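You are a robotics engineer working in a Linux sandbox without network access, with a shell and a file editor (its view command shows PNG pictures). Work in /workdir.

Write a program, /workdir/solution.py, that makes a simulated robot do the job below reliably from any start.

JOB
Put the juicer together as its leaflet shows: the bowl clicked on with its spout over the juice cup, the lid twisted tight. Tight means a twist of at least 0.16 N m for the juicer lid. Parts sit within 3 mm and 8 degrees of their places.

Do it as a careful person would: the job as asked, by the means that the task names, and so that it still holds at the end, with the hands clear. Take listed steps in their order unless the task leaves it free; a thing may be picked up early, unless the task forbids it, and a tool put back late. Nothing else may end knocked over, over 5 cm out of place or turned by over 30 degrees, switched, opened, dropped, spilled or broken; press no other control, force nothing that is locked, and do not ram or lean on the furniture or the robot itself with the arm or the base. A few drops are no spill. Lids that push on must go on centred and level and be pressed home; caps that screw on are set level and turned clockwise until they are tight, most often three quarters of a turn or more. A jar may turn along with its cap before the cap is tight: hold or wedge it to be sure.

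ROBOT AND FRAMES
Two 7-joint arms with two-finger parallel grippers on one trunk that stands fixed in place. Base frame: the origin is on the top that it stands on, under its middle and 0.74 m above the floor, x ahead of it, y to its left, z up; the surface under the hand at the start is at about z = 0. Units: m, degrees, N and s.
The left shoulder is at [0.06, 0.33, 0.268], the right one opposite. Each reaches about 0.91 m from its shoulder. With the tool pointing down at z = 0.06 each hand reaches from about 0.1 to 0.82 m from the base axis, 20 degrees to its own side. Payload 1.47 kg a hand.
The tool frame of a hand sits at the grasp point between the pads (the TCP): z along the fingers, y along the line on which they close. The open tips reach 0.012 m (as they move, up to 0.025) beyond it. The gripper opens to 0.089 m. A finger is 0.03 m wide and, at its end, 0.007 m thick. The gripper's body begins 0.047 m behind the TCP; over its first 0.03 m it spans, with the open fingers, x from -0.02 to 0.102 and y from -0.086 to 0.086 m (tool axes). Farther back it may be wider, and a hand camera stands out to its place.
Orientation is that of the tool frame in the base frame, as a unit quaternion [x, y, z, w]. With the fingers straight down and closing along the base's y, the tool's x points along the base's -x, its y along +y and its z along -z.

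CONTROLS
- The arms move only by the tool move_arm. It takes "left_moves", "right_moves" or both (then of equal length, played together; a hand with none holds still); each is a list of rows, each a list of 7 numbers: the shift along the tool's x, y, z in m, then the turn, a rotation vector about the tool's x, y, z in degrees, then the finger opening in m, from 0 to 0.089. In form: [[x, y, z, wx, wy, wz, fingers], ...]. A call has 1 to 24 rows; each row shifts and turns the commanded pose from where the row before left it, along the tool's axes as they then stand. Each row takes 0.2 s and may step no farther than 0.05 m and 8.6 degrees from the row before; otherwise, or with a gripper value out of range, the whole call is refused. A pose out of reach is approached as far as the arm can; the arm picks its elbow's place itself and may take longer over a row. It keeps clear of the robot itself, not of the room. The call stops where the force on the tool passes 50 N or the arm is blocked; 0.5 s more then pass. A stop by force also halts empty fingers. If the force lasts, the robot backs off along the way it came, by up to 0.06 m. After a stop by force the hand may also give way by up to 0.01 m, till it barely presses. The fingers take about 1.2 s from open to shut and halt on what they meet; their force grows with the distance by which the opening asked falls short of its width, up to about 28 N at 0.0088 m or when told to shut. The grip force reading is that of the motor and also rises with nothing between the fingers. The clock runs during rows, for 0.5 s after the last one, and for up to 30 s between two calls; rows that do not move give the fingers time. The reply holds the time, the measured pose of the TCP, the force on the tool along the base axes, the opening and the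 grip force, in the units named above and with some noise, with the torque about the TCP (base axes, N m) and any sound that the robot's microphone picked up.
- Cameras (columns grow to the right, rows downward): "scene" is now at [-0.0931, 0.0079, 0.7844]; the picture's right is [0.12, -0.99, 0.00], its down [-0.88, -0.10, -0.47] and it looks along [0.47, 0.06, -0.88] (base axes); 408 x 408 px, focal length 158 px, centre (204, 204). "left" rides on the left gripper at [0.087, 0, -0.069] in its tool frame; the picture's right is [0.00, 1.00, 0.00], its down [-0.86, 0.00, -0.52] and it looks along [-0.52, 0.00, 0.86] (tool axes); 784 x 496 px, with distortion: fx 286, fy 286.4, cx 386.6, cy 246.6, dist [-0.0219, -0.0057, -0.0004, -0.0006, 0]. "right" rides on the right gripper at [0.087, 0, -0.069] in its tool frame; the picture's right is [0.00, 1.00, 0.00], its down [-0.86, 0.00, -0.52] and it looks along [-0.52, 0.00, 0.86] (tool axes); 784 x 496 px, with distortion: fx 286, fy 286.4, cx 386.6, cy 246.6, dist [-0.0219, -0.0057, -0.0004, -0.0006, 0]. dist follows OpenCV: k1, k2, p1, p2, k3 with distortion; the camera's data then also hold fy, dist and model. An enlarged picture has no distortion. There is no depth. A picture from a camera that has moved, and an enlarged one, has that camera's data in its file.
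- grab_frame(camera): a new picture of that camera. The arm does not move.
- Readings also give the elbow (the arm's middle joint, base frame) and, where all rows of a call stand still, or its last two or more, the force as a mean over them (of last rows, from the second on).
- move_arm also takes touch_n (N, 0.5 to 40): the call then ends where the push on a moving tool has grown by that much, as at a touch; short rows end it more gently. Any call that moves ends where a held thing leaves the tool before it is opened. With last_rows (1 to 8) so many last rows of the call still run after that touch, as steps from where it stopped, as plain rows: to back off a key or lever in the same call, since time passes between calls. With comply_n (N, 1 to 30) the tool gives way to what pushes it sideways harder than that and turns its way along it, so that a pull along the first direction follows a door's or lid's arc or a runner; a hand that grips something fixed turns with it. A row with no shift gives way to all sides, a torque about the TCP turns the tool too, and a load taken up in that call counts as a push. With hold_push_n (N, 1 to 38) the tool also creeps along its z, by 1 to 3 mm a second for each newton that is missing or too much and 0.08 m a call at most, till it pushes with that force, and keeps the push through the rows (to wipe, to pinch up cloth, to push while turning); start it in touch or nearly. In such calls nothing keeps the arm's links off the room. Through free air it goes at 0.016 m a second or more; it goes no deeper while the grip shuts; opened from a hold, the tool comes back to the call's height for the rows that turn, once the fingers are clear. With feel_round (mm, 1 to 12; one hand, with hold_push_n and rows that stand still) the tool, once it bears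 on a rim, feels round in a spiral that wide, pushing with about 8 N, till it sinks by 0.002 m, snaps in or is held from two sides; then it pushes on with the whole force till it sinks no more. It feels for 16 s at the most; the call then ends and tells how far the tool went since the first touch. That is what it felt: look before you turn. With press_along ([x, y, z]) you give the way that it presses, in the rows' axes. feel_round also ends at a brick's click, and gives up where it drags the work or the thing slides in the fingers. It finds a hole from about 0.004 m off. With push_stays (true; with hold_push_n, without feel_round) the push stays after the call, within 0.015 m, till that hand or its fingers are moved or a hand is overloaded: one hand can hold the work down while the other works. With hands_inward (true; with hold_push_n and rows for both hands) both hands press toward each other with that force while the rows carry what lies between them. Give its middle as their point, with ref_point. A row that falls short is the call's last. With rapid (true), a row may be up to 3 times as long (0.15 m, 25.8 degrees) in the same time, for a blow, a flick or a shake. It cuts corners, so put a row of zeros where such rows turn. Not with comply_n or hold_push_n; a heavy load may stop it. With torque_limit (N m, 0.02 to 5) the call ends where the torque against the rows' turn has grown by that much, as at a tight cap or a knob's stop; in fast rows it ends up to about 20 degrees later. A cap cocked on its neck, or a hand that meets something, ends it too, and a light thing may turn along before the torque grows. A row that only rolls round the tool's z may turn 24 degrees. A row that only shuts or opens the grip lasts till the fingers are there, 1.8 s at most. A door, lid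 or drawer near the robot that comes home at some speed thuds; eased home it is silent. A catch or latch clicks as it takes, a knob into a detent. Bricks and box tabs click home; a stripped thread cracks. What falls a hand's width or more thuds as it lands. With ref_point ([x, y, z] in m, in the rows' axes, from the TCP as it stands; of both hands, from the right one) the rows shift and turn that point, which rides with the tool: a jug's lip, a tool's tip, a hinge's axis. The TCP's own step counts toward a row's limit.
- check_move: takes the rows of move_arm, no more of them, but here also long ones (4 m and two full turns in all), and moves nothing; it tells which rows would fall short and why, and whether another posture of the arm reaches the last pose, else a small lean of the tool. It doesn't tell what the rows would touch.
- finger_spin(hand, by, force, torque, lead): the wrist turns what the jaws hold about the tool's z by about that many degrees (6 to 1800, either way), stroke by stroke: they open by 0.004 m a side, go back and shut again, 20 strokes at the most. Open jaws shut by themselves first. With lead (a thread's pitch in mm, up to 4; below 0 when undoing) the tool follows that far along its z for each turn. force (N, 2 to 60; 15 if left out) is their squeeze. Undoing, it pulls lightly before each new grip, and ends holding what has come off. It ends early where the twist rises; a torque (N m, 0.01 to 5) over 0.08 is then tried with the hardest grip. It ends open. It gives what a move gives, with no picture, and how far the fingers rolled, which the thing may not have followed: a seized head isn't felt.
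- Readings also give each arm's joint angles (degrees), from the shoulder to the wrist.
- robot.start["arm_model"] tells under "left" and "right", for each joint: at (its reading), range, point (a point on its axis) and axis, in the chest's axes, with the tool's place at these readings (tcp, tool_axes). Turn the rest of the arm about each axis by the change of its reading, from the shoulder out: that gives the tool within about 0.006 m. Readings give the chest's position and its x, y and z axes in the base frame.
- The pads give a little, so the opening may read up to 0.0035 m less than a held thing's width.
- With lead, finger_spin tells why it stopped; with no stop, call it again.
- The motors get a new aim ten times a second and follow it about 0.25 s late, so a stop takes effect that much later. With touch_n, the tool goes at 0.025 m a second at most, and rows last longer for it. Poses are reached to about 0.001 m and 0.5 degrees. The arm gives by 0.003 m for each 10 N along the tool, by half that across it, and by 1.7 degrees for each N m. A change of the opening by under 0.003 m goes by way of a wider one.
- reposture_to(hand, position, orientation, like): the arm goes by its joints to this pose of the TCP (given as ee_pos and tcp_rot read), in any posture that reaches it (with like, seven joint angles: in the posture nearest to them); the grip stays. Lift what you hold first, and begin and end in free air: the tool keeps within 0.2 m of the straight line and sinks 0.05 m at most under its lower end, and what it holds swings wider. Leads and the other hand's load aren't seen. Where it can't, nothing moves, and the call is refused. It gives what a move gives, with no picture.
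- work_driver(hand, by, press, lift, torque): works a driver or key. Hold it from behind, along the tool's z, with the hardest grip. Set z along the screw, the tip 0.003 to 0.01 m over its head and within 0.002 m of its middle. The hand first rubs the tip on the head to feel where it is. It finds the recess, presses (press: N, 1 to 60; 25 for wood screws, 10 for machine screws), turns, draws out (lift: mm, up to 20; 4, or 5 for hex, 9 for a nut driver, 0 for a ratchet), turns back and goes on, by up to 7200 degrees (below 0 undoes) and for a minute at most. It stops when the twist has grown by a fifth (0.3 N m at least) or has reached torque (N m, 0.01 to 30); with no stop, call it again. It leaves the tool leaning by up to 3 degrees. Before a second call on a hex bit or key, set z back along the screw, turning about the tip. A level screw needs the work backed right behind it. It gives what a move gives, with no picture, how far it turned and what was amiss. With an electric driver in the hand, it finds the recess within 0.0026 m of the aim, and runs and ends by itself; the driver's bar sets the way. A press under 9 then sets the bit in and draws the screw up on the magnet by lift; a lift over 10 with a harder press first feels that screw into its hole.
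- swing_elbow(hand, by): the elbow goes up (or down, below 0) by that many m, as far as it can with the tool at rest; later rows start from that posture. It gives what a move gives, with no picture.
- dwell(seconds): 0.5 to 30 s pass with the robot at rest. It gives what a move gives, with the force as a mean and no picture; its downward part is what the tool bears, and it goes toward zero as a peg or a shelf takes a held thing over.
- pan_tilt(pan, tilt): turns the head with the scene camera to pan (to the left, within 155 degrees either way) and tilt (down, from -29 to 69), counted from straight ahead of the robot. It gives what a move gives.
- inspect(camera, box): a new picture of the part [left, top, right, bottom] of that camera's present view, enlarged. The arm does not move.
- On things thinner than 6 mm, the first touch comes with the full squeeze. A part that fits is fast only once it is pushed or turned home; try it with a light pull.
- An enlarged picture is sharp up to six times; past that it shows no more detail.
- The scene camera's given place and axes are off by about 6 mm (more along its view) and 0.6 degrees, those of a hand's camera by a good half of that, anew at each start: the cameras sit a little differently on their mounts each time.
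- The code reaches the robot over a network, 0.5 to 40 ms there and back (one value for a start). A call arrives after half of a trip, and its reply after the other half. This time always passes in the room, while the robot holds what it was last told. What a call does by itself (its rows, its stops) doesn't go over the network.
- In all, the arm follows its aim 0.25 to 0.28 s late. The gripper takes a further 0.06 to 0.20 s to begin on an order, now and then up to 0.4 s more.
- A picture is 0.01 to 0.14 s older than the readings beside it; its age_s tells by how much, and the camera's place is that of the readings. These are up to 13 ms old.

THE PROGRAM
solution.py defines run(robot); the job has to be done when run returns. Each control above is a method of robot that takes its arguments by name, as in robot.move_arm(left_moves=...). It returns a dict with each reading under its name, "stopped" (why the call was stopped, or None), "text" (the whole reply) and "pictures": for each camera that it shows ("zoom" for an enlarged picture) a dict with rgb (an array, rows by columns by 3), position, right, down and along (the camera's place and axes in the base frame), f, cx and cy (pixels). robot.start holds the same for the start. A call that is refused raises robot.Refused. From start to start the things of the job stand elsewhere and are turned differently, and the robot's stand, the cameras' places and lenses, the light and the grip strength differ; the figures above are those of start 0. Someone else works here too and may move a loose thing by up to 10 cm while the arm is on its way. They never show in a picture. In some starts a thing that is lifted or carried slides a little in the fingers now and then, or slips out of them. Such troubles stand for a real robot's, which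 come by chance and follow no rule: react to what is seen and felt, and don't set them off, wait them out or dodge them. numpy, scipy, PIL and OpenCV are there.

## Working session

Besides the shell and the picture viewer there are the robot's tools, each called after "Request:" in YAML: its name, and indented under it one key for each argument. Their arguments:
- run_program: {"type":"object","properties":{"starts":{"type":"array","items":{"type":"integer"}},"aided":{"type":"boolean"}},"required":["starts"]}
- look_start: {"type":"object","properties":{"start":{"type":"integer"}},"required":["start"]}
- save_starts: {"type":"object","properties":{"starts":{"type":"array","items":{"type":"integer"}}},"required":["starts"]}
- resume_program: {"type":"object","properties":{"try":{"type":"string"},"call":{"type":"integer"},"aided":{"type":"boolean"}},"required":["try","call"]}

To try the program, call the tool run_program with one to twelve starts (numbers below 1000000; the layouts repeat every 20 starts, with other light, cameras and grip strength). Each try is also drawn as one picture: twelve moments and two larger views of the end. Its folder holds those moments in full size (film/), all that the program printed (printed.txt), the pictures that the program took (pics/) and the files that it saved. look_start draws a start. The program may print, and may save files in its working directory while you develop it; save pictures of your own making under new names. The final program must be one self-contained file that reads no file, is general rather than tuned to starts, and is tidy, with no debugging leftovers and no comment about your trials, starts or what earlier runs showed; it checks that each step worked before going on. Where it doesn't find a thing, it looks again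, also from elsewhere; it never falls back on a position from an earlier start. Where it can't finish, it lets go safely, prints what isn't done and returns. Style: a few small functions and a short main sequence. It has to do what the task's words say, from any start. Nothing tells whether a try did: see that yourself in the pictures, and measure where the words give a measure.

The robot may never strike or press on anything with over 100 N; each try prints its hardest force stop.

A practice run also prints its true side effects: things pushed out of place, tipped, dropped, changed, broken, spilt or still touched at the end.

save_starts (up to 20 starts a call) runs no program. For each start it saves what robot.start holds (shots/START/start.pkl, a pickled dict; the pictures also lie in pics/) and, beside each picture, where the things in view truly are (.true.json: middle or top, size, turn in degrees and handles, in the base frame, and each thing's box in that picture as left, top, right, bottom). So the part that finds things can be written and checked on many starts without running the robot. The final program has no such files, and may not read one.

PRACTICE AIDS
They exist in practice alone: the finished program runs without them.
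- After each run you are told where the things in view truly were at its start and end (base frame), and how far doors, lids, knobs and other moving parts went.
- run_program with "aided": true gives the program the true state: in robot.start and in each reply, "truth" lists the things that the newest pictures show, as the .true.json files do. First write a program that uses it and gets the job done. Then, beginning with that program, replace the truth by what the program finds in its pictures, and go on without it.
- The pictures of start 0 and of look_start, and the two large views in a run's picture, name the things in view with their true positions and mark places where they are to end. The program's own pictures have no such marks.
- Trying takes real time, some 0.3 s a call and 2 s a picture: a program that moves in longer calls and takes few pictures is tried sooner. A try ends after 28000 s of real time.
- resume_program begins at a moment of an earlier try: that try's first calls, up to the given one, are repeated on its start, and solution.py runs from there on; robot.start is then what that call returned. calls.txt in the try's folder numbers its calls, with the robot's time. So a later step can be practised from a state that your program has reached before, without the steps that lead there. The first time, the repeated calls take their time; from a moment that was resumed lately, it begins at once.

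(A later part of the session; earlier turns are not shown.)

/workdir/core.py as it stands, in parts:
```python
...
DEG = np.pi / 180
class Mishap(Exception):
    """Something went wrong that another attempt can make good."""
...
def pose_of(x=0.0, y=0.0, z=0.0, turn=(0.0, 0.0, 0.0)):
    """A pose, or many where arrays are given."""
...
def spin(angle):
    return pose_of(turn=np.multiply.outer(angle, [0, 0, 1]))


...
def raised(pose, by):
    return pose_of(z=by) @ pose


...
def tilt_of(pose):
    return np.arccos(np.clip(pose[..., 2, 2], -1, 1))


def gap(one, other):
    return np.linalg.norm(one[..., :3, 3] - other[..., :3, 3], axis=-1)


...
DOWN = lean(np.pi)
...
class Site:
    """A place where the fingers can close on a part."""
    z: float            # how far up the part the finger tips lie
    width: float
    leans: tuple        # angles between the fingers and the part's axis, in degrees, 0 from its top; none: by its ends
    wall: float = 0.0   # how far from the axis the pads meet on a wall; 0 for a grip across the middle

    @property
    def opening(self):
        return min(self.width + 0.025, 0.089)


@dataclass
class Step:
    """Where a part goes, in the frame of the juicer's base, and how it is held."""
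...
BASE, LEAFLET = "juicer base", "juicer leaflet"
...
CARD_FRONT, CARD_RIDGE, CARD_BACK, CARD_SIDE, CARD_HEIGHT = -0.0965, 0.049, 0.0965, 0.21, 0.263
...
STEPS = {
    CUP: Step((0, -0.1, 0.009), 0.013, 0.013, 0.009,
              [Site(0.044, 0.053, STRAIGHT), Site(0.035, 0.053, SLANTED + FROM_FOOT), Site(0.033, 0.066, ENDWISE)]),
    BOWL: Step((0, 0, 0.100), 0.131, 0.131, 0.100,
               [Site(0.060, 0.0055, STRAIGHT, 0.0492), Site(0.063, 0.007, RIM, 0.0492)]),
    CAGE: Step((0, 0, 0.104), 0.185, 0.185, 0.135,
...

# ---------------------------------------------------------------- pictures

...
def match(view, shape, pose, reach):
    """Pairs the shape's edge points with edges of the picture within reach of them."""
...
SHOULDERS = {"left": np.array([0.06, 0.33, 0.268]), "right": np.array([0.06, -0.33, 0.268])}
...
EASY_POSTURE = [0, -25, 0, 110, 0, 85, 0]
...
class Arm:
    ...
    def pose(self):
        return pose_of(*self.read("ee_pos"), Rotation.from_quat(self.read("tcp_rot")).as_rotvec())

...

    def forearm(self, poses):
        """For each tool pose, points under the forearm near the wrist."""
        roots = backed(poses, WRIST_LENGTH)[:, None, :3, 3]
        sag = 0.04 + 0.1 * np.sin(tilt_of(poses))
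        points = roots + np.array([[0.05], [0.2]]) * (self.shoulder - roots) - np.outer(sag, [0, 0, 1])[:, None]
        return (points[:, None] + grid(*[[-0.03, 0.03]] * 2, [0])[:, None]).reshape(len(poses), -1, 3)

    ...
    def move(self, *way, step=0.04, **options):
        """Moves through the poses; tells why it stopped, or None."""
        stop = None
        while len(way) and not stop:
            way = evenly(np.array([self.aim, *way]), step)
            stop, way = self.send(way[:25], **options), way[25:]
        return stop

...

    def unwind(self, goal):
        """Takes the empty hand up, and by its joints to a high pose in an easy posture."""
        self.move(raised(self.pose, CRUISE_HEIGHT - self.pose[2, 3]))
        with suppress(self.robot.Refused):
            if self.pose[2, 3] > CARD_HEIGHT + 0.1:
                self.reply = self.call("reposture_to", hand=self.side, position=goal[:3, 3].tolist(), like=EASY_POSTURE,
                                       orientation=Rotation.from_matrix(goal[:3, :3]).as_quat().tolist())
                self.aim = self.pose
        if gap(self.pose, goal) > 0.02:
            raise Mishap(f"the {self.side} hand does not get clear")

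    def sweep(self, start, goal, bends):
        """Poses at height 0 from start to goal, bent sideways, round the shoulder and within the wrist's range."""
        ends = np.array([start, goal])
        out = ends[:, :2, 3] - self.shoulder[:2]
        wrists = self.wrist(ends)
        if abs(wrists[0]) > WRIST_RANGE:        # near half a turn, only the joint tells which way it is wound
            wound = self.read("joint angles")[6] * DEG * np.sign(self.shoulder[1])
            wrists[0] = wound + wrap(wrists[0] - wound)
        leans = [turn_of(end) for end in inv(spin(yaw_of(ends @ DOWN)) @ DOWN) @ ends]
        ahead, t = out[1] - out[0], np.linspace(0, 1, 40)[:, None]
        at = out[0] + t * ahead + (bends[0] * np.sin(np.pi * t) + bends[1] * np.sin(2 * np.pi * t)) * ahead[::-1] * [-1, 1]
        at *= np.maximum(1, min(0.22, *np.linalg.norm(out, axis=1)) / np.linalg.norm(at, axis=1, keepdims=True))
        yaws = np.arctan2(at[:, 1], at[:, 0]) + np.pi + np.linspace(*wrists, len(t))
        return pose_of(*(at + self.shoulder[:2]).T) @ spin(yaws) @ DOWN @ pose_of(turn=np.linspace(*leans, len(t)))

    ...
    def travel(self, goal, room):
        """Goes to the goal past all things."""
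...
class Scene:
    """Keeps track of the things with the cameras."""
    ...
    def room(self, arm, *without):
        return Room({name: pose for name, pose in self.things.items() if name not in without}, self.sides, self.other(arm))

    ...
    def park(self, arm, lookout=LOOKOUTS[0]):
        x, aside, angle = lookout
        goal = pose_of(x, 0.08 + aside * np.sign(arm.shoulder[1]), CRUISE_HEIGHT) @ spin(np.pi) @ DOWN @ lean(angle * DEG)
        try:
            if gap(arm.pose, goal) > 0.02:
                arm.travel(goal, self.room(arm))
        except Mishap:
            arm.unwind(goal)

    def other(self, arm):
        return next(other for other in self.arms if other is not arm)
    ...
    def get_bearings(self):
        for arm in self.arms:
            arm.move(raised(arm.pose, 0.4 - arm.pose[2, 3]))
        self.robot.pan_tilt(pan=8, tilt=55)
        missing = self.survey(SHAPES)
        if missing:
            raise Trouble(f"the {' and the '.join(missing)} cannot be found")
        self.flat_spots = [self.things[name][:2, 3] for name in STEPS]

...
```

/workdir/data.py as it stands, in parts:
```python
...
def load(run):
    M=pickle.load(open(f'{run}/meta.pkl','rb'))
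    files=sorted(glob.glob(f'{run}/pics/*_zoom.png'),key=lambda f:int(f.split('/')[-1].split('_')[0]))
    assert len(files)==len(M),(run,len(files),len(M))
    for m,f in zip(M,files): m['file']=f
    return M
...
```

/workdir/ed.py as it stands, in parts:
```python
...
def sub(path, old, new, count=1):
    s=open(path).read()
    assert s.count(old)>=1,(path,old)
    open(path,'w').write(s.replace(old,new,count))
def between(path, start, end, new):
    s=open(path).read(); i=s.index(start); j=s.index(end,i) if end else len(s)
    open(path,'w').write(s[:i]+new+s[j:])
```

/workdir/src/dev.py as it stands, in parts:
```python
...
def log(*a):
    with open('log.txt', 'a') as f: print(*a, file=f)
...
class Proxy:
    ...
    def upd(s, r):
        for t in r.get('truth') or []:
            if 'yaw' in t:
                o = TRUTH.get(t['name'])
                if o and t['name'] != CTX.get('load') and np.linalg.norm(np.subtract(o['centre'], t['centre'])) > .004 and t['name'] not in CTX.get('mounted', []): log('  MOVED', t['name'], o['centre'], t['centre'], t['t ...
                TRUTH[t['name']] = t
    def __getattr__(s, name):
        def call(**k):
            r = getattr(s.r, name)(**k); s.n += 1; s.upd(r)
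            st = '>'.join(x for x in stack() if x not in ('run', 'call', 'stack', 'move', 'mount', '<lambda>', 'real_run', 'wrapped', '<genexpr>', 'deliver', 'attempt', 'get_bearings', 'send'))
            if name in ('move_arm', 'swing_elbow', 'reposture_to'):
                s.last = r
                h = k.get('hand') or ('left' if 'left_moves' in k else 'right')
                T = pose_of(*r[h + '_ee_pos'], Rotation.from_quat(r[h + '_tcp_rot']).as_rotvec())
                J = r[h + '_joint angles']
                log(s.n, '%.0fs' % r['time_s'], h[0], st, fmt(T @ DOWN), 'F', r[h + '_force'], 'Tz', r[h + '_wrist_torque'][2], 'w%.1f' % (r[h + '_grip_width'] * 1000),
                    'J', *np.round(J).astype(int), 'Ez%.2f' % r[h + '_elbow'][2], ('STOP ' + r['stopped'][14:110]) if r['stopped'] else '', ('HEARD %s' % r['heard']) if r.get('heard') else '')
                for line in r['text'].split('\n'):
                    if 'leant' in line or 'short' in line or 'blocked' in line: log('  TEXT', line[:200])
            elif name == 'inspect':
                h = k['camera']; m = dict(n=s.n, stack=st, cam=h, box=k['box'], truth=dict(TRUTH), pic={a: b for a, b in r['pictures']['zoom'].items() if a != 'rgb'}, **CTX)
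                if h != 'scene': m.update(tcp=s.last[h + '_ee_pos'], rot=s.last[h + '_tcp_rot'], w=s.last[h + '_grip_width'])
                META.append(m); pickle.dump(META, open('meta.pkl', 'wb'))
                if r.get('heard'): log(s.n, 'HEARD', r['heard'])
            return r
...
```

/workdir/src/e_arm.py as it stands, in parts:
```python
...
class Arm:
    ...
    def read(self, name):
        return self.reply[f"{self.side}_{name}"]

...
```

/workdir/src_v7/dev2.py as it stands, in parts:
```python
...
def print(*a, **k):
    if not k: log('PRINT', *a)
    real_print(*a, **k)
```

View /workdir/runs/049_start227/film.png

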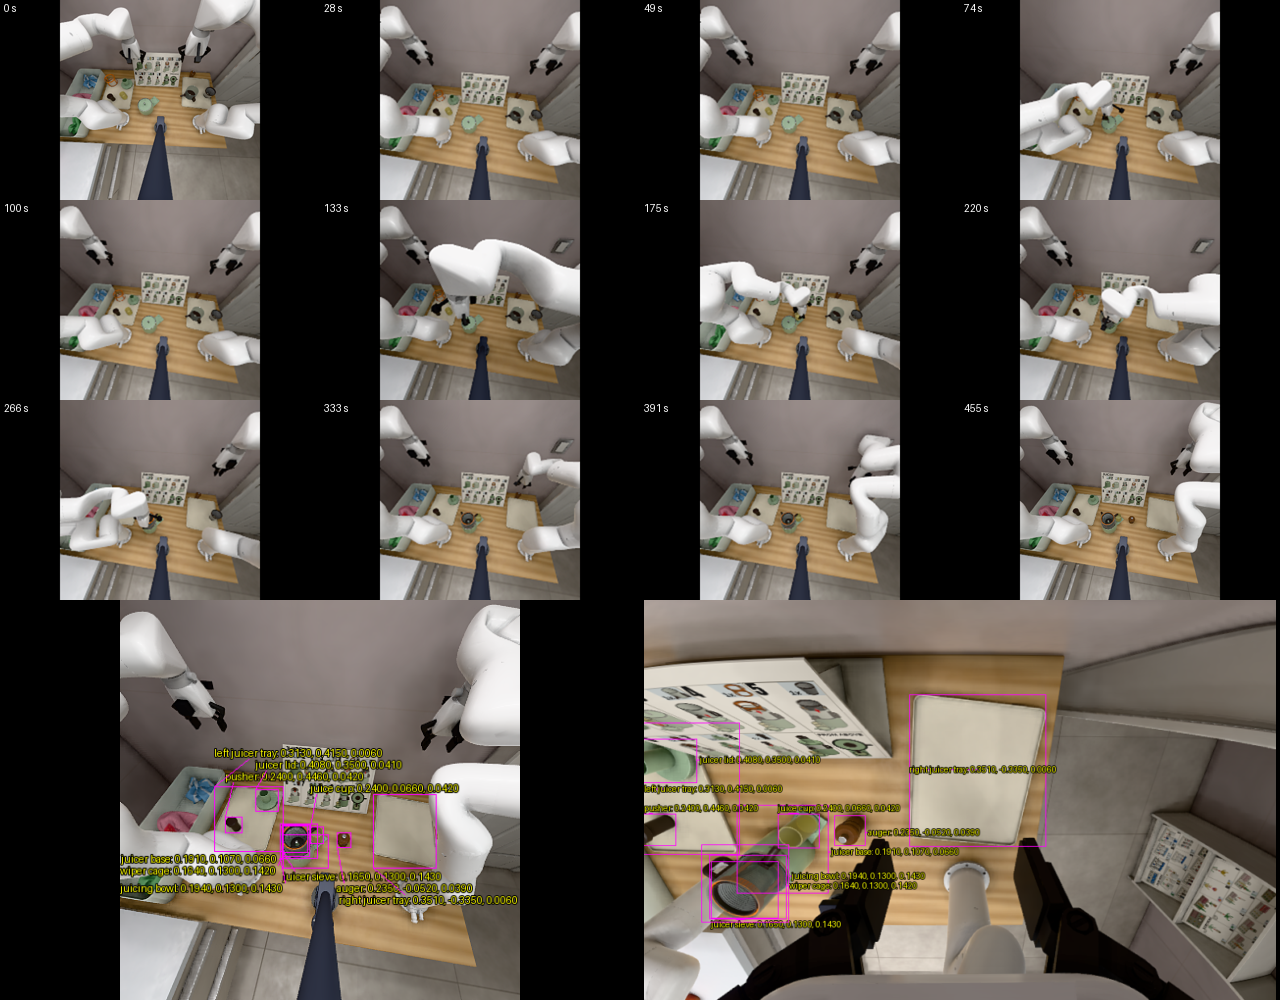

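```bash
cd /workdir && tail -22 runs/049_start227/log.txt | cut -c1-190; python - <<'EOF'
import glob,re
n=0
for d in sorted(glob.glob('runs/0[34][0-9]_start*')):
    try: L=open(d+'/log.txt').read().split('\n')
    except: continue
    rows=[]
    for l in L:
        m=re.match(r'(\d+) \d+s ([lr]) (\S*) .* t([\d.]+)\) F .* J ((?:-?\d+ ){7})',l)
        if m: rows.append((int(m[1]),m[2],m[3],float(m[4]),list(map(int,m[5].split()))))
    lean=[r for r in rows if r[3]>25]
    if not lean: continue
    n+=1
    fl=[r for r in rows if r[3]<12 and (abs(r[4][4])>90 or r[4][5]<0)]
    big=[r for r in rows if r[3]<12 and (abs(r[4][0])>110 or abs(r[4][2])>110) and r[0]>10]
    print(d[5:],'lean',len(lean),'minJ6',min(r[4][5] for r in rows),'max|J5|',max(abs(r[4][4]) for r in rows),'flipped',len(fl),fl[0][:3] if fl else '', 'wound',len(big))
EOF
```

```text
277 435s r rest_load>put_down>travel (241.7 -60.9 87.8 y-60 t59.8) F [-0.6, 0.4, -0.5] Tz 0.02 w53.6 J -137 -40 148 142 -102 -80 -1 Ez0.46  
  LOAD auger (236.0 -51.3 29.0 y-90 t0.3) d(0.0 -0.5 -2.0) Tt0 0.84 53 slid 1.7
279 437s r rest_load>put_down (241.2 -61.0 78.2 y-60 t59.5) F [-0.3, 0.0, -1.2] Tz -0.01 w53.6 J -137 -42 149 141 -101 -80 -2 Ez0.46  
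280 439s r rest_load>put_down (241.3 -61.2 57.1 y-60 t59.2) F [0.0, 0.1, 0.5] Tz -0.03 w53.6 J -139 -45 151 140 -99 -79 -5 Ez0.44 STOP  10 (right hand): the force on the tool changed by as m
281 441s r let_go>fingers (241.3 -61.1 57.0 y-60 t59.2) F [0.0, 0.1, -0.7] Tz -0.01 w58.3 J -139 -45 151 140 -99 -79 -5 Ez0.44  
282 442s r let_go>fingers (241.3 -61.1 57.0 y-60 t59.2) F [-0.4, 0.1, -0.3] Tz 0.0 w68.5 J -139 -45 151 140 -99 -79 -5 Ez0.44  
283 443s r let_go (268.0 -105.6 87.8 y-60 t59.3) F [0.3, -0.6, -0.2] Tz 0.01 w68.5 J -141 -43 144 138 -108 -84 -2 Ez0.46  
284 444s l survey>overview>fingers (430.4 460.0 420.1 y180 t8.0) F [-0.2, -0.1, 0.6] Tz -0.02 w88.9 J 18 -24 -29 108 -10 86 -9 Ez0.56  
285 445s r survey>overview>park>travel (268.3 -106.0 152.8 y-60 t59.2) F [-0.6, 0.7, -0.1] Tz 0.03 w68.5 J -137 -31 139 139 -114 -84 8 Ez0.50  
286 446s r survey>overview>park>travel (309.9 -155.9 171.7 y-92 t46.5) F [1.1, -0.8, -0.3] Tz 0.02 w68.5 J -130 -2 120 150 -119 -58 34 Ez0.56  
287 448s r survey>overview>park>travel (352.0 -206.1 258.1 y-124 t33.3) F [0.7, 0.5, -0.8] Tz -0.03 w68.5 J -151 23 156 136 -157 -46 114 Ez0.56  
288 449s r survey>overview>park>travel (393.6 -254.4 342.2 y-154 t19.9) F [-0.3, -1.3, -0.1] Tz 0.03 w68.5 J -163 13 173 110 -175 -64 162 Ez0.57  
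289 450s r survey>overview>park>travel (405.6 -272.1 366.6 y-162 t16.4) F [-0.5, 0.5, -0.3] Tz -0.01 w68.5 J -164 8 171 101 -176 -71 168 Ez0.57  
  TEXT right hand out of reach, approached as far as the arm can: row 2 (row 2: joint 3, 5 at its end (1 is at the shoulder); short by 0.009 m and 4.0 degrees)
290 451s r survey>overview>park>travel (415.3 -282.9 384.7 y-168 t14.0) F [-0.8, -0.8, -0.5] Tz -0.01 w68.5 J -165 4 170 94 -176 -77 172 Ez0.57  
  TEXT right hand out of reach, approached as far as the arm can: row 2 (row 2: joint 3, 5 at its end (1 is at the shoulder); short by 0.021 m and 7.0 degrees)
291 452s r survey>overview>park>unwind (414.0 -281.8 419.2 y-168 t14.0) F [0.2, 0.3, 0.1] Tz 0.01 w68.5 J -163 2 168 86 -176 -83 173 Ez0.56  
PRINT Not done: auger, juicer lid, pusher, as the right hand does not get clear
292 452s r withdraw>park>travel (418.1 -284.4 419.6 y-171 t12.7) F [-0.2, -0.3, -0.7] Tz -0.05 w68.5 J -163 0 167 84 -175 -85 175 Ez0.56  
  TEXT right hand out of reach, approached as far as the arm can: row 1 (row 1: joint 3, 5, 7 at its end (1 is at the shoulder); short by 0.006 m and 4.0 degrees)
293 455s r withdraw>park>travel (430.1 -299.3 420.3 y-180 t8.0) F [-0.2, -0.1, 0.5] Tz 0.02 w68.5 J -113 -24 88 78 -153 -94 160 Ez0.54  
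END  cup 1.3/0 t0 bowl 0.7/0 t0 dy1 cage 1.1/0 t0 ieve 1.8/0 t0 uger 196.4/-104 t0  lid 328.3/-169 t0 sher 324.2/-183 t0
032_start37 lean 15 minJ6 -43 max|J5| 48 flipped 0  wound 0
033_start41 lean 2 minJ6 12 max|J5| 44 flipped 0  wound 0
033_start50 lean 16 minJ6 34 max|J5| 50 flipped 0  wound 0
034_start57 lean 30 minJ6 -19 max|J5| 45 flipped 0  wound 0
035_start107 lean 16 minJ6 -37 max|J5| 53 flipped 0  wound 0
035_start57 lean 28 minJ6 -26 max|J5| 43 flipped 0  wound 0
035_start77 lean 16 minJ6 -92 max|J5| 175 flipped 1 (276, 'l', 'survey>overview>park>travel') wound 0
035_start87 lean 33 minJ6 -91 max|J5| 162 flipped 1 (237, 'r', 'survey>overview>park>travel') wound 1
036_start60 lean 76 minJ6 -33 max|J5| 106 flipped 0  wound 0
036_start63 lean 98 minJ6 -95 max|J5| 166 flipped 2 (329, 'r', 'survey>overview>park>travel') wound 4
037_start57 lean 17 minJ6 -42 max|J5| 42 flipped 0  wound 0
037_start73 lean 32 minJ6 23 max|J5| 40 flipped 0  wound 0
037_start74 lean 14 minJ6 19 max|J5| 40 flipped 0  wound 0
037_start82 lean 44 minJ6 1 max|J5| 66 flipped 0  wound 0
038_start82 lean 31 minJ6 34 max|J5| 32 flipped 0  wound 0
038_start89 lean 10 minJ6 33 max|J5| 58 flipped 0  wound 0
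041_start85 lean 5 minJ6 32 max|J5| 74 flipped 0  wound 1
042_start97 lean 33 minJ6 -23 max|J5| 63 flipped 0  wound 2
043_start91 lean 17 minJ6 0 max|J5| 110 flipped 0  wound 1
043_start95 lean 27 minJ6 32 max|J5| 74 flipped 0  wound 109
043_start98 lean 16 minJ6 13 max|J5| 86 flipped 0  wound 1
043_start99 lean 23 minJ6 -9 max|J5| 68 flipped 0  wound 1
044_start94 lean 69 minJ6 3 max|J5| 94 flipped 0  wound 0
044_start95 lean 87 minJ6 -4 max|J5| 139 flipped 0  wound 0
044_start98 lean 92 minJ6 4 max|J5| 173 flipped 0  wound 0
048_start216 lean 21 minJ6 31 max|J5| 83 flipped 0  wound 0
048_start217 lean 22 minJ6 -24 max|J5| 92 flipped 0  wound 0
049_start225 lean 9 minJ6 33 max|J5| 34 flipped 0  wound 0
049_start227 lean 35 minJ6 -95 max|J5| 176 flipped 19 (207, 'r', 'survey>overview>park>travel') wound 19
```

```bash
cd /workdir && cat core.py > solution.py && cat >> solution.py <<'EOF'


def run(robot):
    robot.start.setdefault("pictures", {})
    class A(Arm):
        def __init__(self, robot, side):
            self.robot, self.side, self.shoulder, self.sounds = robot, side, SHOULDERS[side], []
            self.reply = robot.start; self.opening = 0.06; self.aim = self.pose; self.load = None
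    arm = A(robot, "right")
    print(arm.read("joint angles"))
    for x, z, ln in ((0.43, 0.42, 8), (0.33, 0.42, 0), (0.3, 0.35, 0), (0.3, 0.3, 20), (0.3, 0.35, 40)):
        goal = pose_of(x, -0.3, z) @ spin(np.pi) @ DOWN @ lean(ln * DEG)
        print("move", x, z, ln, arm.move(goal), np.round(arm.pose[:3, 3], 3), arm.read("joint angles"))
        try:
            r = robot.reposture_to(hand="right", position=goal[:3, 3].tolist(), like=EASY_POSTURE, orientation=Rotation.from_matrix(goal[:3, :3]).as_quat().tolist())
            print(r["text"][-700:]); arm.reply = r; arm.aim = arm.pose
            if abs(arm.read("joint angles")[4]) < 90: break
        except robot.Refused as e:
            print("REFUSED", e)
EOF
```

```text
(no output)
```

Request:
resume_program:
  try: "049_start227"
  call: 208
  aided: true

```text
start 227: the program ran to its end; ended at 377 s after 2 calls; force stops 0; side effects: none; picture: runs/050_start227/film.png
truly, at the start (base frame, m): juicer base middle [0.191, 0.107, 0.066], turned 49.0 degrees; wiper cage middle [0.426, 0.498, 0.042], turned -13.0 degrees; juicer sieve middle [0.32, -0.427, 0.043], turned -67.0 degrees; auger middle [0.541, -0.304, 0.039], turned 115.0 degrees; pusher middle [0.24, 0.446, 0.042], turned -105.0 degrees; juice cup middle [0.267, 0.346, 0.037], turned -104.0 degrees; juicing bowl middle [0.293, -0.25, 0.047], turned -165.0 degrees; juicer lid middle [0.408, 0.35, 0.041], turned -90.0 degrees; juicer leaflet middle [0.496, 0.05, 0.133], turned -90.0 degrees; left juicer tray middle [0.313, 0.415, 0.006], turned -90.0 degrees; right juicer tray middle [0.35, -0.33, 0.006], turned -95.0 degrees
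truly, at the end (base frame, m): juicer base middle [0.191, 0.107, 0.066], turned 49.0 degrees; wiper cage middle [0.164, 0.13, 0.142], turned -95.0 degrees; juicer sieve middle [0.165, 0.13, 0.143], turned -95.0 degrees; auger middle [0.479, -0.443, 0.029], turned 174.0 degrees; pusher middle [0.24, 0.446, 0.042], turned -105.0 degrees; juice cup middle [0.24, 0.066, 0.042], turned -124.0 degrees; juicing bowl middle [0.194, 0.13, 0.143], turned 50.0 degrees; juicer lid middle [0.408, 0.35, 0.041], turned -90.0 degrees; right juicer tray middle [0.351, -0.335, 0.006], turned -96.0 degrees; left juicer tray middle [0.313, 0.415, 0.006], turned -90.0 degrees
[-114.7, -17.3, 98.5, 77.5, -161.0, -91.6, 167.1]
move 0.43 0.42 8 None [ 0.43 -0.3   0.42] [-114.2, -18.5, 96.2, 77.6, -159.4, -92.1, 165.7]
201]
left_tcp_rot: [0.998, -0.003, 0.07, 0.001]
left_force: [-0.3, 0.8, -0.3]
left_wrist_torque: [-0.01, -0.03, 0.03]
left_grip_width: 0.0888
left_grasp_force: 0.0
left_joint angles: [18.6, -24.5, -29.1, 107.5, -10.3, 86.3, -9.4]
left_elbow: [-0.0107, 0.381, 0.5531]
right_ee_pos: [0.4302, -0.2991, 0.4197]
right_tcp_rot: [0.998, 0.002, 0.069, 0.0]
right_force: [0.3, 0.7, -0.4]
right_wrist_torque: [0.0, 0.04, 0.01]
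right_grip_width: 0.0597
right_grasp_force: 0.0
right_joint angles: [0.5, -24.8, 3.3, 111.4, 1.0, 85.5, 3.5]
right_elbow: [-0.0138, -0.3287, 0.5578]
chest position: [-0.0001, -0.0002, 0.2682]
chest axes: [[1.0, 0.0, 0.0], [0.0, 1.0, 0.0], [0.0, 0.0, 1.0]]
head pan, tilt: [7.9, 55.1]
```

Request:
resume_program:
  try: "049_start227"
  call: 291
  aided: true

```text
start 227: the program ran to its end; ended at 460 s after 2 calls; force stops 0; side effects: none; picture: runs/051_start227/film.png
truly, at the start (base frame, m): juicer base middle [0.191, 0.107, 0.066], turned 49.0 degrees; wiper cage middle [0.426, 0.498, 0.042], turned -13.0 degrees; juicer sieve middle [0.32, -0.427, 0.043], turned -67.0 degrees; auger middle [0.541, -0.304, 0.039], turned 115.0 degrees; pusher middle [0.24, 0.446, 0.042], turned -105.0 degrees; juice cup middle [0.267, 0.346, 0.037], turned -104.0 degrees; juicing bowl middle [0.293, -0.25, 0.047], turned -165.0 degrees; juicer lid middle [0.408, 0.35, 0.041], turned -90.0 degrees; juicer leaflet middle [0.496, 0.05, 0.133], turned -90.0 degrees; left juicer tray middle [0.313, 0.415, 0.006], turned -90.0 degrees; right juicer tray middle [0.35, -0.33, 0.006], turned -95.0 degrees
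truly, at the end (base frame, m): juicer base middle [0.191, 0.107, 0.066], turned 49.0 degrees; wiper cage middle [0.164, 0.13, 0.142], turned -95.0 degrees; juicer sieve middle [0.165, 0.13, 0.143], turned -95.0 degrees; auger middle [0.341, -0.333, 0.029], turned -165.0 degrees; pusher middle [0.24, 0.446, 0.042], turned -105.0 degrees; juice cup middle [0.24, 0.066, 0.042], turned -124.0 degrees; juicing bowl middle [0.194, 0.13, 0.143], turned 50.0 degrees; juicer lid middle [0.408, 0.35, 0.041], turned -90.0 degrees; right juicer tray middle [0.351, -0.335, 0.006], turned -96.0 degrees; left juicer tray middle [0.313, 0.415, 0.006], turned -90.0 degrees
[-163.1, 5.5, 169.6, 92.2, -176.1, -78.6, 171.4]
move 0.43 0.42 8 None [ 0.412 -0.28   0.407] [-163.4, 3.5, 168.9, 89.7, -176.1, -80.4, 172.5]
: [0.3, -0.4, -0.2]
left_wrist_torque: [0.0, 0.0, -0.01]
left_grip_width: 0.0888
left_grasp_force: 0.1
left_joint angles: [18.5, -24.5, -29.1, 107.5, -10.2, 86.3, -9.4]
left_elbow: [-0.009, 0.3781, 0.5516]
right_ee_pos: [0.43, -0.2999, 0.42]
right_tcp_rot: [0.998, 0.002, 0.069, 0.0]
right_force: [0.5, -0.5, 0.6]
right_wrist_torque: [0.01, 0.01, 0.0]
right_grip_width: 0.0595
right_grasp_force: 0.1
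right_joint angles: [0.1, -24.8, 3.6, 111.3, 1.0, 85.6, 3.3]
right_elbow: [-0.0157, -0.3252, 0.5568]
chest position: [-0.0001, -0.0002, 0.2682]
chest axes: [[1.0, 0.0, 0.0], [0.0, 1.0, 0.0], [0.0, 0.0, 1.0]]
head pan, tilt: [7.9, 55.1]
hardest press of base, trunk or arm so far: 61 N
stops so far: 4
```

```bash
cd /workdir && cat > fk.py <<'EOF'
import pickle,glob,numpy as np
from scipy.spatial.transform import Rotation as R
M=pickle.load(open(sorted(glob.glob('shots/*/start.pkl'))[0],'rb'))['arm_model']
def fk(side,q):
    m=M[side]; T=np.eye(4); pts=[]
    for p,a,q0,qq in zip(m['point'],m['axis'],m['at'],q):
        pts.append(T[:3,:3]@p+T[:3,3]+[0,0,.268])
        r=R.from_rotvec(np.array(a)*np.radians(qq-q0)).as_matrix(); S=np.eye(4); S[:3,:3]=r; S[:3,3]=p-r@p; T=T@S
    return T[:3,:3]@m['tcp']+T[:3,3]+[0,0,.268], T[:3,:3]@np.array(m['tool_axes']).T, np.array(pts)
if __name__=='__main__':
    np.set_printoptions(precision=3,suppress=True)
    a=np.array([-114.2,-18.5,96.2,77.6,-159.4,-92.1,165.7]); b=np.array([0.5,-24.8,3.3,111.4,1.0,85.5,3.5])
    for t in np.linspace(0,1,9):
        p,r,pts=fk('right',a+t*(b-a)); print(p,'wrist',pts[5])
EOF
python fk.py
```

```text
[ 0.43 -0.3   0.42] wrist [ 0.469 -0.318  0.675]
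[ 0.523 -0.212  0.44 ] wrist [ 0.451 -0.292  0.675]
[ 0.591 -0.146  0.522] wrist [ 0.428 -0.273  0.677]
[ 0.624 -0.137  0.632] wrist [ 0.403 -0.261  0.68 ]
[ 0.626 -0.196  0.713] wrist [ 0.378 -0.258  0.683]
[ 0.609 -0.29   0.721] wrist [ 0.355 -0.263  0.683]
[ 0.576 -0.362  0.643] wrist [ 0.336 -0.274  0.679]
[ 0.521 -0.366  0.52 ] wrist [ 0.325 -0.289  0.669]
[ 0.43  -0.299  0.419] wrist [ 0.321 -0.305  0.653]
```

```bash
cd /workdir && cat > e2.py <<'EOF'
from ed import *
between(A,"    def unwind(self, goal):","    def sweep(self",'''    def unwind(self, room):
        """Takes the empty hand up and away from the wall, and there by its joints into an easy posture if need be."""
        for angle in (25, 45, 10, 35):
            goal = pose_of(0.33, 0.8 * self.shoulder[1], 0.39) @ spin(np.pi) @ DOWN @ lean(angle * DEG)
            try:
                self.travel(goal, room)
            except Mishap:
                self.move(raised(self.pose, goal[2, 3] - self.pose[2, 3]))
            if (self.is_twisted or gap(self.pose, goal) > 0.02) and self.pose[2, 3] > CARD_HEIGHT + 0.1:
                with suppress(self.robot.Refused):
                    self.reply = self.call("reposture_to", hand=self.side, position=goal[:3, 3].tolist(), like=EASY_POSTURE,
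                                           orientation=Rotation.from_matrix(goal[:3, :3]).as_quat().tolist())
                    self.aim = self.pose
            if not self.is_twisted and gap(self.pose, goal) < 0.02:
                return
        raise Mishap(f"the {self.side} arm cannot be straightened out")

''')
sub(A,"    def forearm(self, poses):",'''    @property
    def is_twisted(self):
        """Whether the upper arm is wound far round or the wrist has flipped over, so that the forearm stands out."""
        joints = self.read("joint angles")
        return abs(joints[2]) > 110 or abs(joints[4]) > 90

    def forearm(self, poses):''')
sub(J,'''        try:
            if gap(arm.pose, goal) > 0.02:
                arm.travel(goal, self.room(arm))
        except Mishap:
            arm.unwind(goal)
''','''        if gap(arm.pose, goal) < 0.02:
            return
        if tilt_of(arm.pose) > 160 * DEG and not arm.is_twisted:
            with suppress(Mishap):
                return arm.travel(goal, self.room(arm))
        arm.unwind(self.room(arm))
        arm.travel(goal, self.room(arm))
''')
sub(J,"        self.flat_spots = [self.things[name][:2, 3] for name in STEPS]","        spots = np.array([self.things[name][:2, 3] for name in STEPS])\n        self.flat_spots = spots[spots[:, 0] < self.things[LEAFLET][0, 3] - 0.06]")
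EOF
python e2.py && bash lib.sh && grep -n -A22 "def unwind" core.py | head -40; grep -n -A14 "def park" core.py; awk 'length>124' core.py
bash dev.sh; cat >> solution.py <<'EOF'


def real_run(robot):
    scene = Scene(robot)
    scene.get_bearings()
    for arm in scene.arms:
        s = np.sign(arm.shoulder[1])
        for k, (x, y, z, yaw, ln, like) in enumerate([
                (0.40, 0.22, 0.36, 45, 40, [-26, -23, 16, 136, -129, -53, 96]),
                (0.36, 0.3, 0.36, 0, 15, [-115, -17, 99, 77, -161, -80, 167]),
                (0.30, 0.12, 0.34, 100, 50, [-137, -31, 139, 139, -114, -84, 8]),
                (0.38, 0.35, 0.36, -30, 35, [0, -20, 0, 130, 150, -40, -120]),
                (0.33, 0.3, 0.4, 0, 5, [-150, -10, 150, 110, 0, 80, 0])]):
            goal = pose_of(x, s * y, z) @ spin(np.pi - s * yaw * DEG) @ DOWN @ lean(ln * DEG)
            try:
                arm.travel(pose_of(0.3, s * 0.3, 0.39) @ spin(np.pi) @ DOWN @ lean(20 * DEG), scene.room(arm))
                arm.reply = arm.call("reposture_to", hand=arm.side, position=goal[:3, 3].tolist(), like=like, orientation=Rotation.from_matrix(goal[:3, :3]).as_quat().tolist())
                arm.aim = arm.pose
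            except (robot.Refused, Mishap) as e:
                log('SETUP FAILED', k, str(e)[:200])
            log('CASE', arm.side, k, arm.read('joint angles'))
            try:
                scene.park(arm)
            except Mishap as e:
                log('FAIL', e)
            log('RESULT', arm.read('joint angles'), arm.pose[:3, 3])
EOF
python - <<'EOF'
s=open('/workdir/solution.py').read()
s=s.replace("            r = getattr(s.r, name)(**k); s.n += 1; s.upd(r)","            try: r = getattr(s.r, name)(**k)\n            except s.Refused as e: log('  REFUSED', name, str(e)[:250]); raise\n            s.n += 1; s.upd(r)")
open('/workdir/solution.py','w').write(s)
s=open('/workdir/src/dev.py').read()
s=s.replace("            r = getattr(s.r, name)(**k); s.n += 1; s.upd(r)","            try: r = getattr(s.r, name)(**k)\n            except s.Refused as e: log('  REFUSED', name, str(e)[:250]); raise\n            s.n += 1; s.upd(r)")
open('/workdir/src/dev.py','w').write(s)
EOF
```

```text
918:    def unwind(self, room):
919-        """Takes the empty hand up and away from the wall, and there by its joints into an easy posture if need be."""
920-        for angle in (25, 45, 10, 35):
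921-            goal = pose_of(0.33, 0.8 * self.shoulder[1], 0.39) @ spin(np.pi) @ DOWN @ lean(angle * DEG)
922-            try:
923-                self.travel(goal, room)
924-            except Mishap:
925-                self.move(raised(self.pose, goal[2, 3] - self.pose[2, 3]))
926-            if (self.is_twisted or gap(self.pose, goal) > 0.02) and self.pose[2, 3] > CARD_HEIGHT + 0.1:
927-                with suppress(self.robot.Refused):
928-                    self.reply = self.call("reposture_to", hand=self.side, position=goal[:3, 3].tolist(), like=EASY_POSTURE,
929-                                           orientation=Rotation.from_matrix(goal[:3, :3]).as_quat().tolist())
930-                    self.aim = self.pose
931-            if not self.is_twisted and gap(self.pose, goal) < 0.02:
932-                return
933-        raise Mishap(f"the {self.side} arm cannot be straightened out")
934-
935-    def sweep(self, start, goal, bends):
936-        """Poses at height 0 from start to goal, bent sideways, round the shoulder and within the wrist's range."""
937-        ends = np.array([start, goal])
938-        out = ends[:, :2, 3] - self.shoulder[:2]
939-        wrists = self.wrist(ends)
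940-        if abs(wrists[0]) > WRIST_RANGE:        # near half a turn, only the joint tells which way it is wound
1046:    def park(self, arm, lookout=LOOKOUTS[0]):
1047-        x, aside, angle = lookout
1048-        goal = pose_of(x, 0.08 + aside * np.sign(arm.shoulder[1]), CRUISE_HEIGHT) @ spin(np.pi) @ DOWN @ lean(angle * DEG)
1049-        if gap(arm.pose, goal) < 0.02:
1050-            return
1051-        if tilt_of(arm.pose) > 160 * DEG and not arm.is_twisted:
1052-            with suppress(Mishap):
1053-                return arm.travel(goal, self.room(arm))
1054-        arm.unwind(self.room(arm))
1055-        arm.travel(goal, self.room(arm))
1056-
1057-    def other(self, arm):
1058-        return next(other for other in self.arms if other is not arm)
1059-
1060-    def make_way(self, arm):
```

Request:
run_program:
  starts: [227,221]
  aided: true

```text
start 227: the program ran to its end; ended at 263 s after 218 calls; force stops 0; side effects: none; picture: runs/052_start227/film.png
truly, at the start (base frame, m): juicer base middle [0.191, 0.107, 0.066], turned 49.0 degrees; wiper cage middle [0.426, 0.498, 0.042], turned -13.0 degrees; juicer sieve middle [0.32, -0.427, 0.043], turned -67.0 degrees; auger middle [0.541, -0.304, 0.039], turned 115.0 degrees; pusher middle [0.24, 0.446, 0.042], turned -105.0 degrees; juice cup middle [0.267, 0.346, 0.037], turned -104.0 degrees; juicing bowl middle [0.293, -0.25, 0.047], turned -165.0 degrees; juicer lid middle [0.408, 0.35, 0.041], turned -90.0 degrees; juicer leaflet middle [0.496, 0.05, 0.133], turned -90.0 degrees; left juicer tray middle [0.313, 0.415, 0.006], turned -90.0 degrees; right juicer tray middle [0.35, -0.33, 0.006], turned -95.0 degrees
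truly, at the end (base frame, m): juicer base middle [0.191, 0.107, 0.066], turned 49.0 degrees; wiper cage middle [0.426, 0.498, 0.042], turned -13.0 degrees; juicer sieve middle [0.32, -0.427, 0.043], turned -67.0 degrees; auger middle [0.541, -0.304, 0.039], turned 115.0 degrees; pusher middle [0.24, 0.446, 0.042], turned -105.0 degrees; juice cup middle [0.267, 0.346, 0.037], turned -104.0 degrees; juicing bowl middle [0.293, -0.25, 0.047], turned -165.0 degrees; juicer lid middle [0.408, 0.35, 0.041], turned -90.0 degrees; right juicer tray middle [0.35, -0.33, 0.006], turned -95.0 degrees; left juicer tray middle [0.313, 0.415, 0.006], turned -90.0 degrees

start 221: the program ran to its end; ended at 259 s after 229 calls; force stops 0; side effects: none; picture: runs/052_start221/film.png
truly, at the start (base frame, m): juicer base middle [0.241, 0.176, 0.066], turned -31.0 degrees; wiper cage middle [0.366, 0.589, 0.042], turned -90.0 degrees; juicer sieve middle [0.445, -0.305, 0.043], turned -89.0 degrees; auger middle [0.177, -0.003, 0.039], turned -122.0 degrees; pusher middle [0.168, 0.494, 0.042], turned 107.0 degrees; juicing bowl middle [0.419, -0.184, 0.047], turned -89.0 degrees; juicer lid middle [0.362, 0.459, 0.041], turned -90.0 degrees; juicer leaflet middle [0.5, 0.139, 0.133], turned -90.0 degrees; left juicer tray middle [0.267, 0.524, 0.006], turned -90.0 degrees; right juicer tray middle [0.344, -0.232, 0.006], turned -89.0 degrees; blue striped towel middle [0.412, 0.791, 0.029], its own corners [[0.422, 0.844, 0.005], [0.375, 0.71, 0.005], [0.429, 0.754, 0.047], [0.487, 0.891, 0.014]], 21% lying open
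truly, at the end (base frame, m): juicer base middle [0.241, 0.176, 0.066], turned -31.0 degrees; wiper cage middle [0.366, 0.589, 0.042], turned -90.0 degrees; juicer sieve middle [0.445, -0.305, 0.043], turned -89.0 degrees; auger middle [0.177, -0.003, 0.039], turned -122.0 degrees; pusher middle [0.168, 0.494, 0.042], turned 107.0 degrees; juice cup middle [0.244, 0.601, 0.037], turned -9.0 degrees; juicing bowl middle [0.419, -0.184, 0.047], turned -89.0 degrees; juicer lid middle [0.362, 0.459, 0.041], turned -90.0 degrees; juicer leaflet middle [0.5, 0.139, 0.133], turned -90.0 degrees; right juicer tray middle [0.344, -0.232, 0.006], turned -89.0 degrees
```

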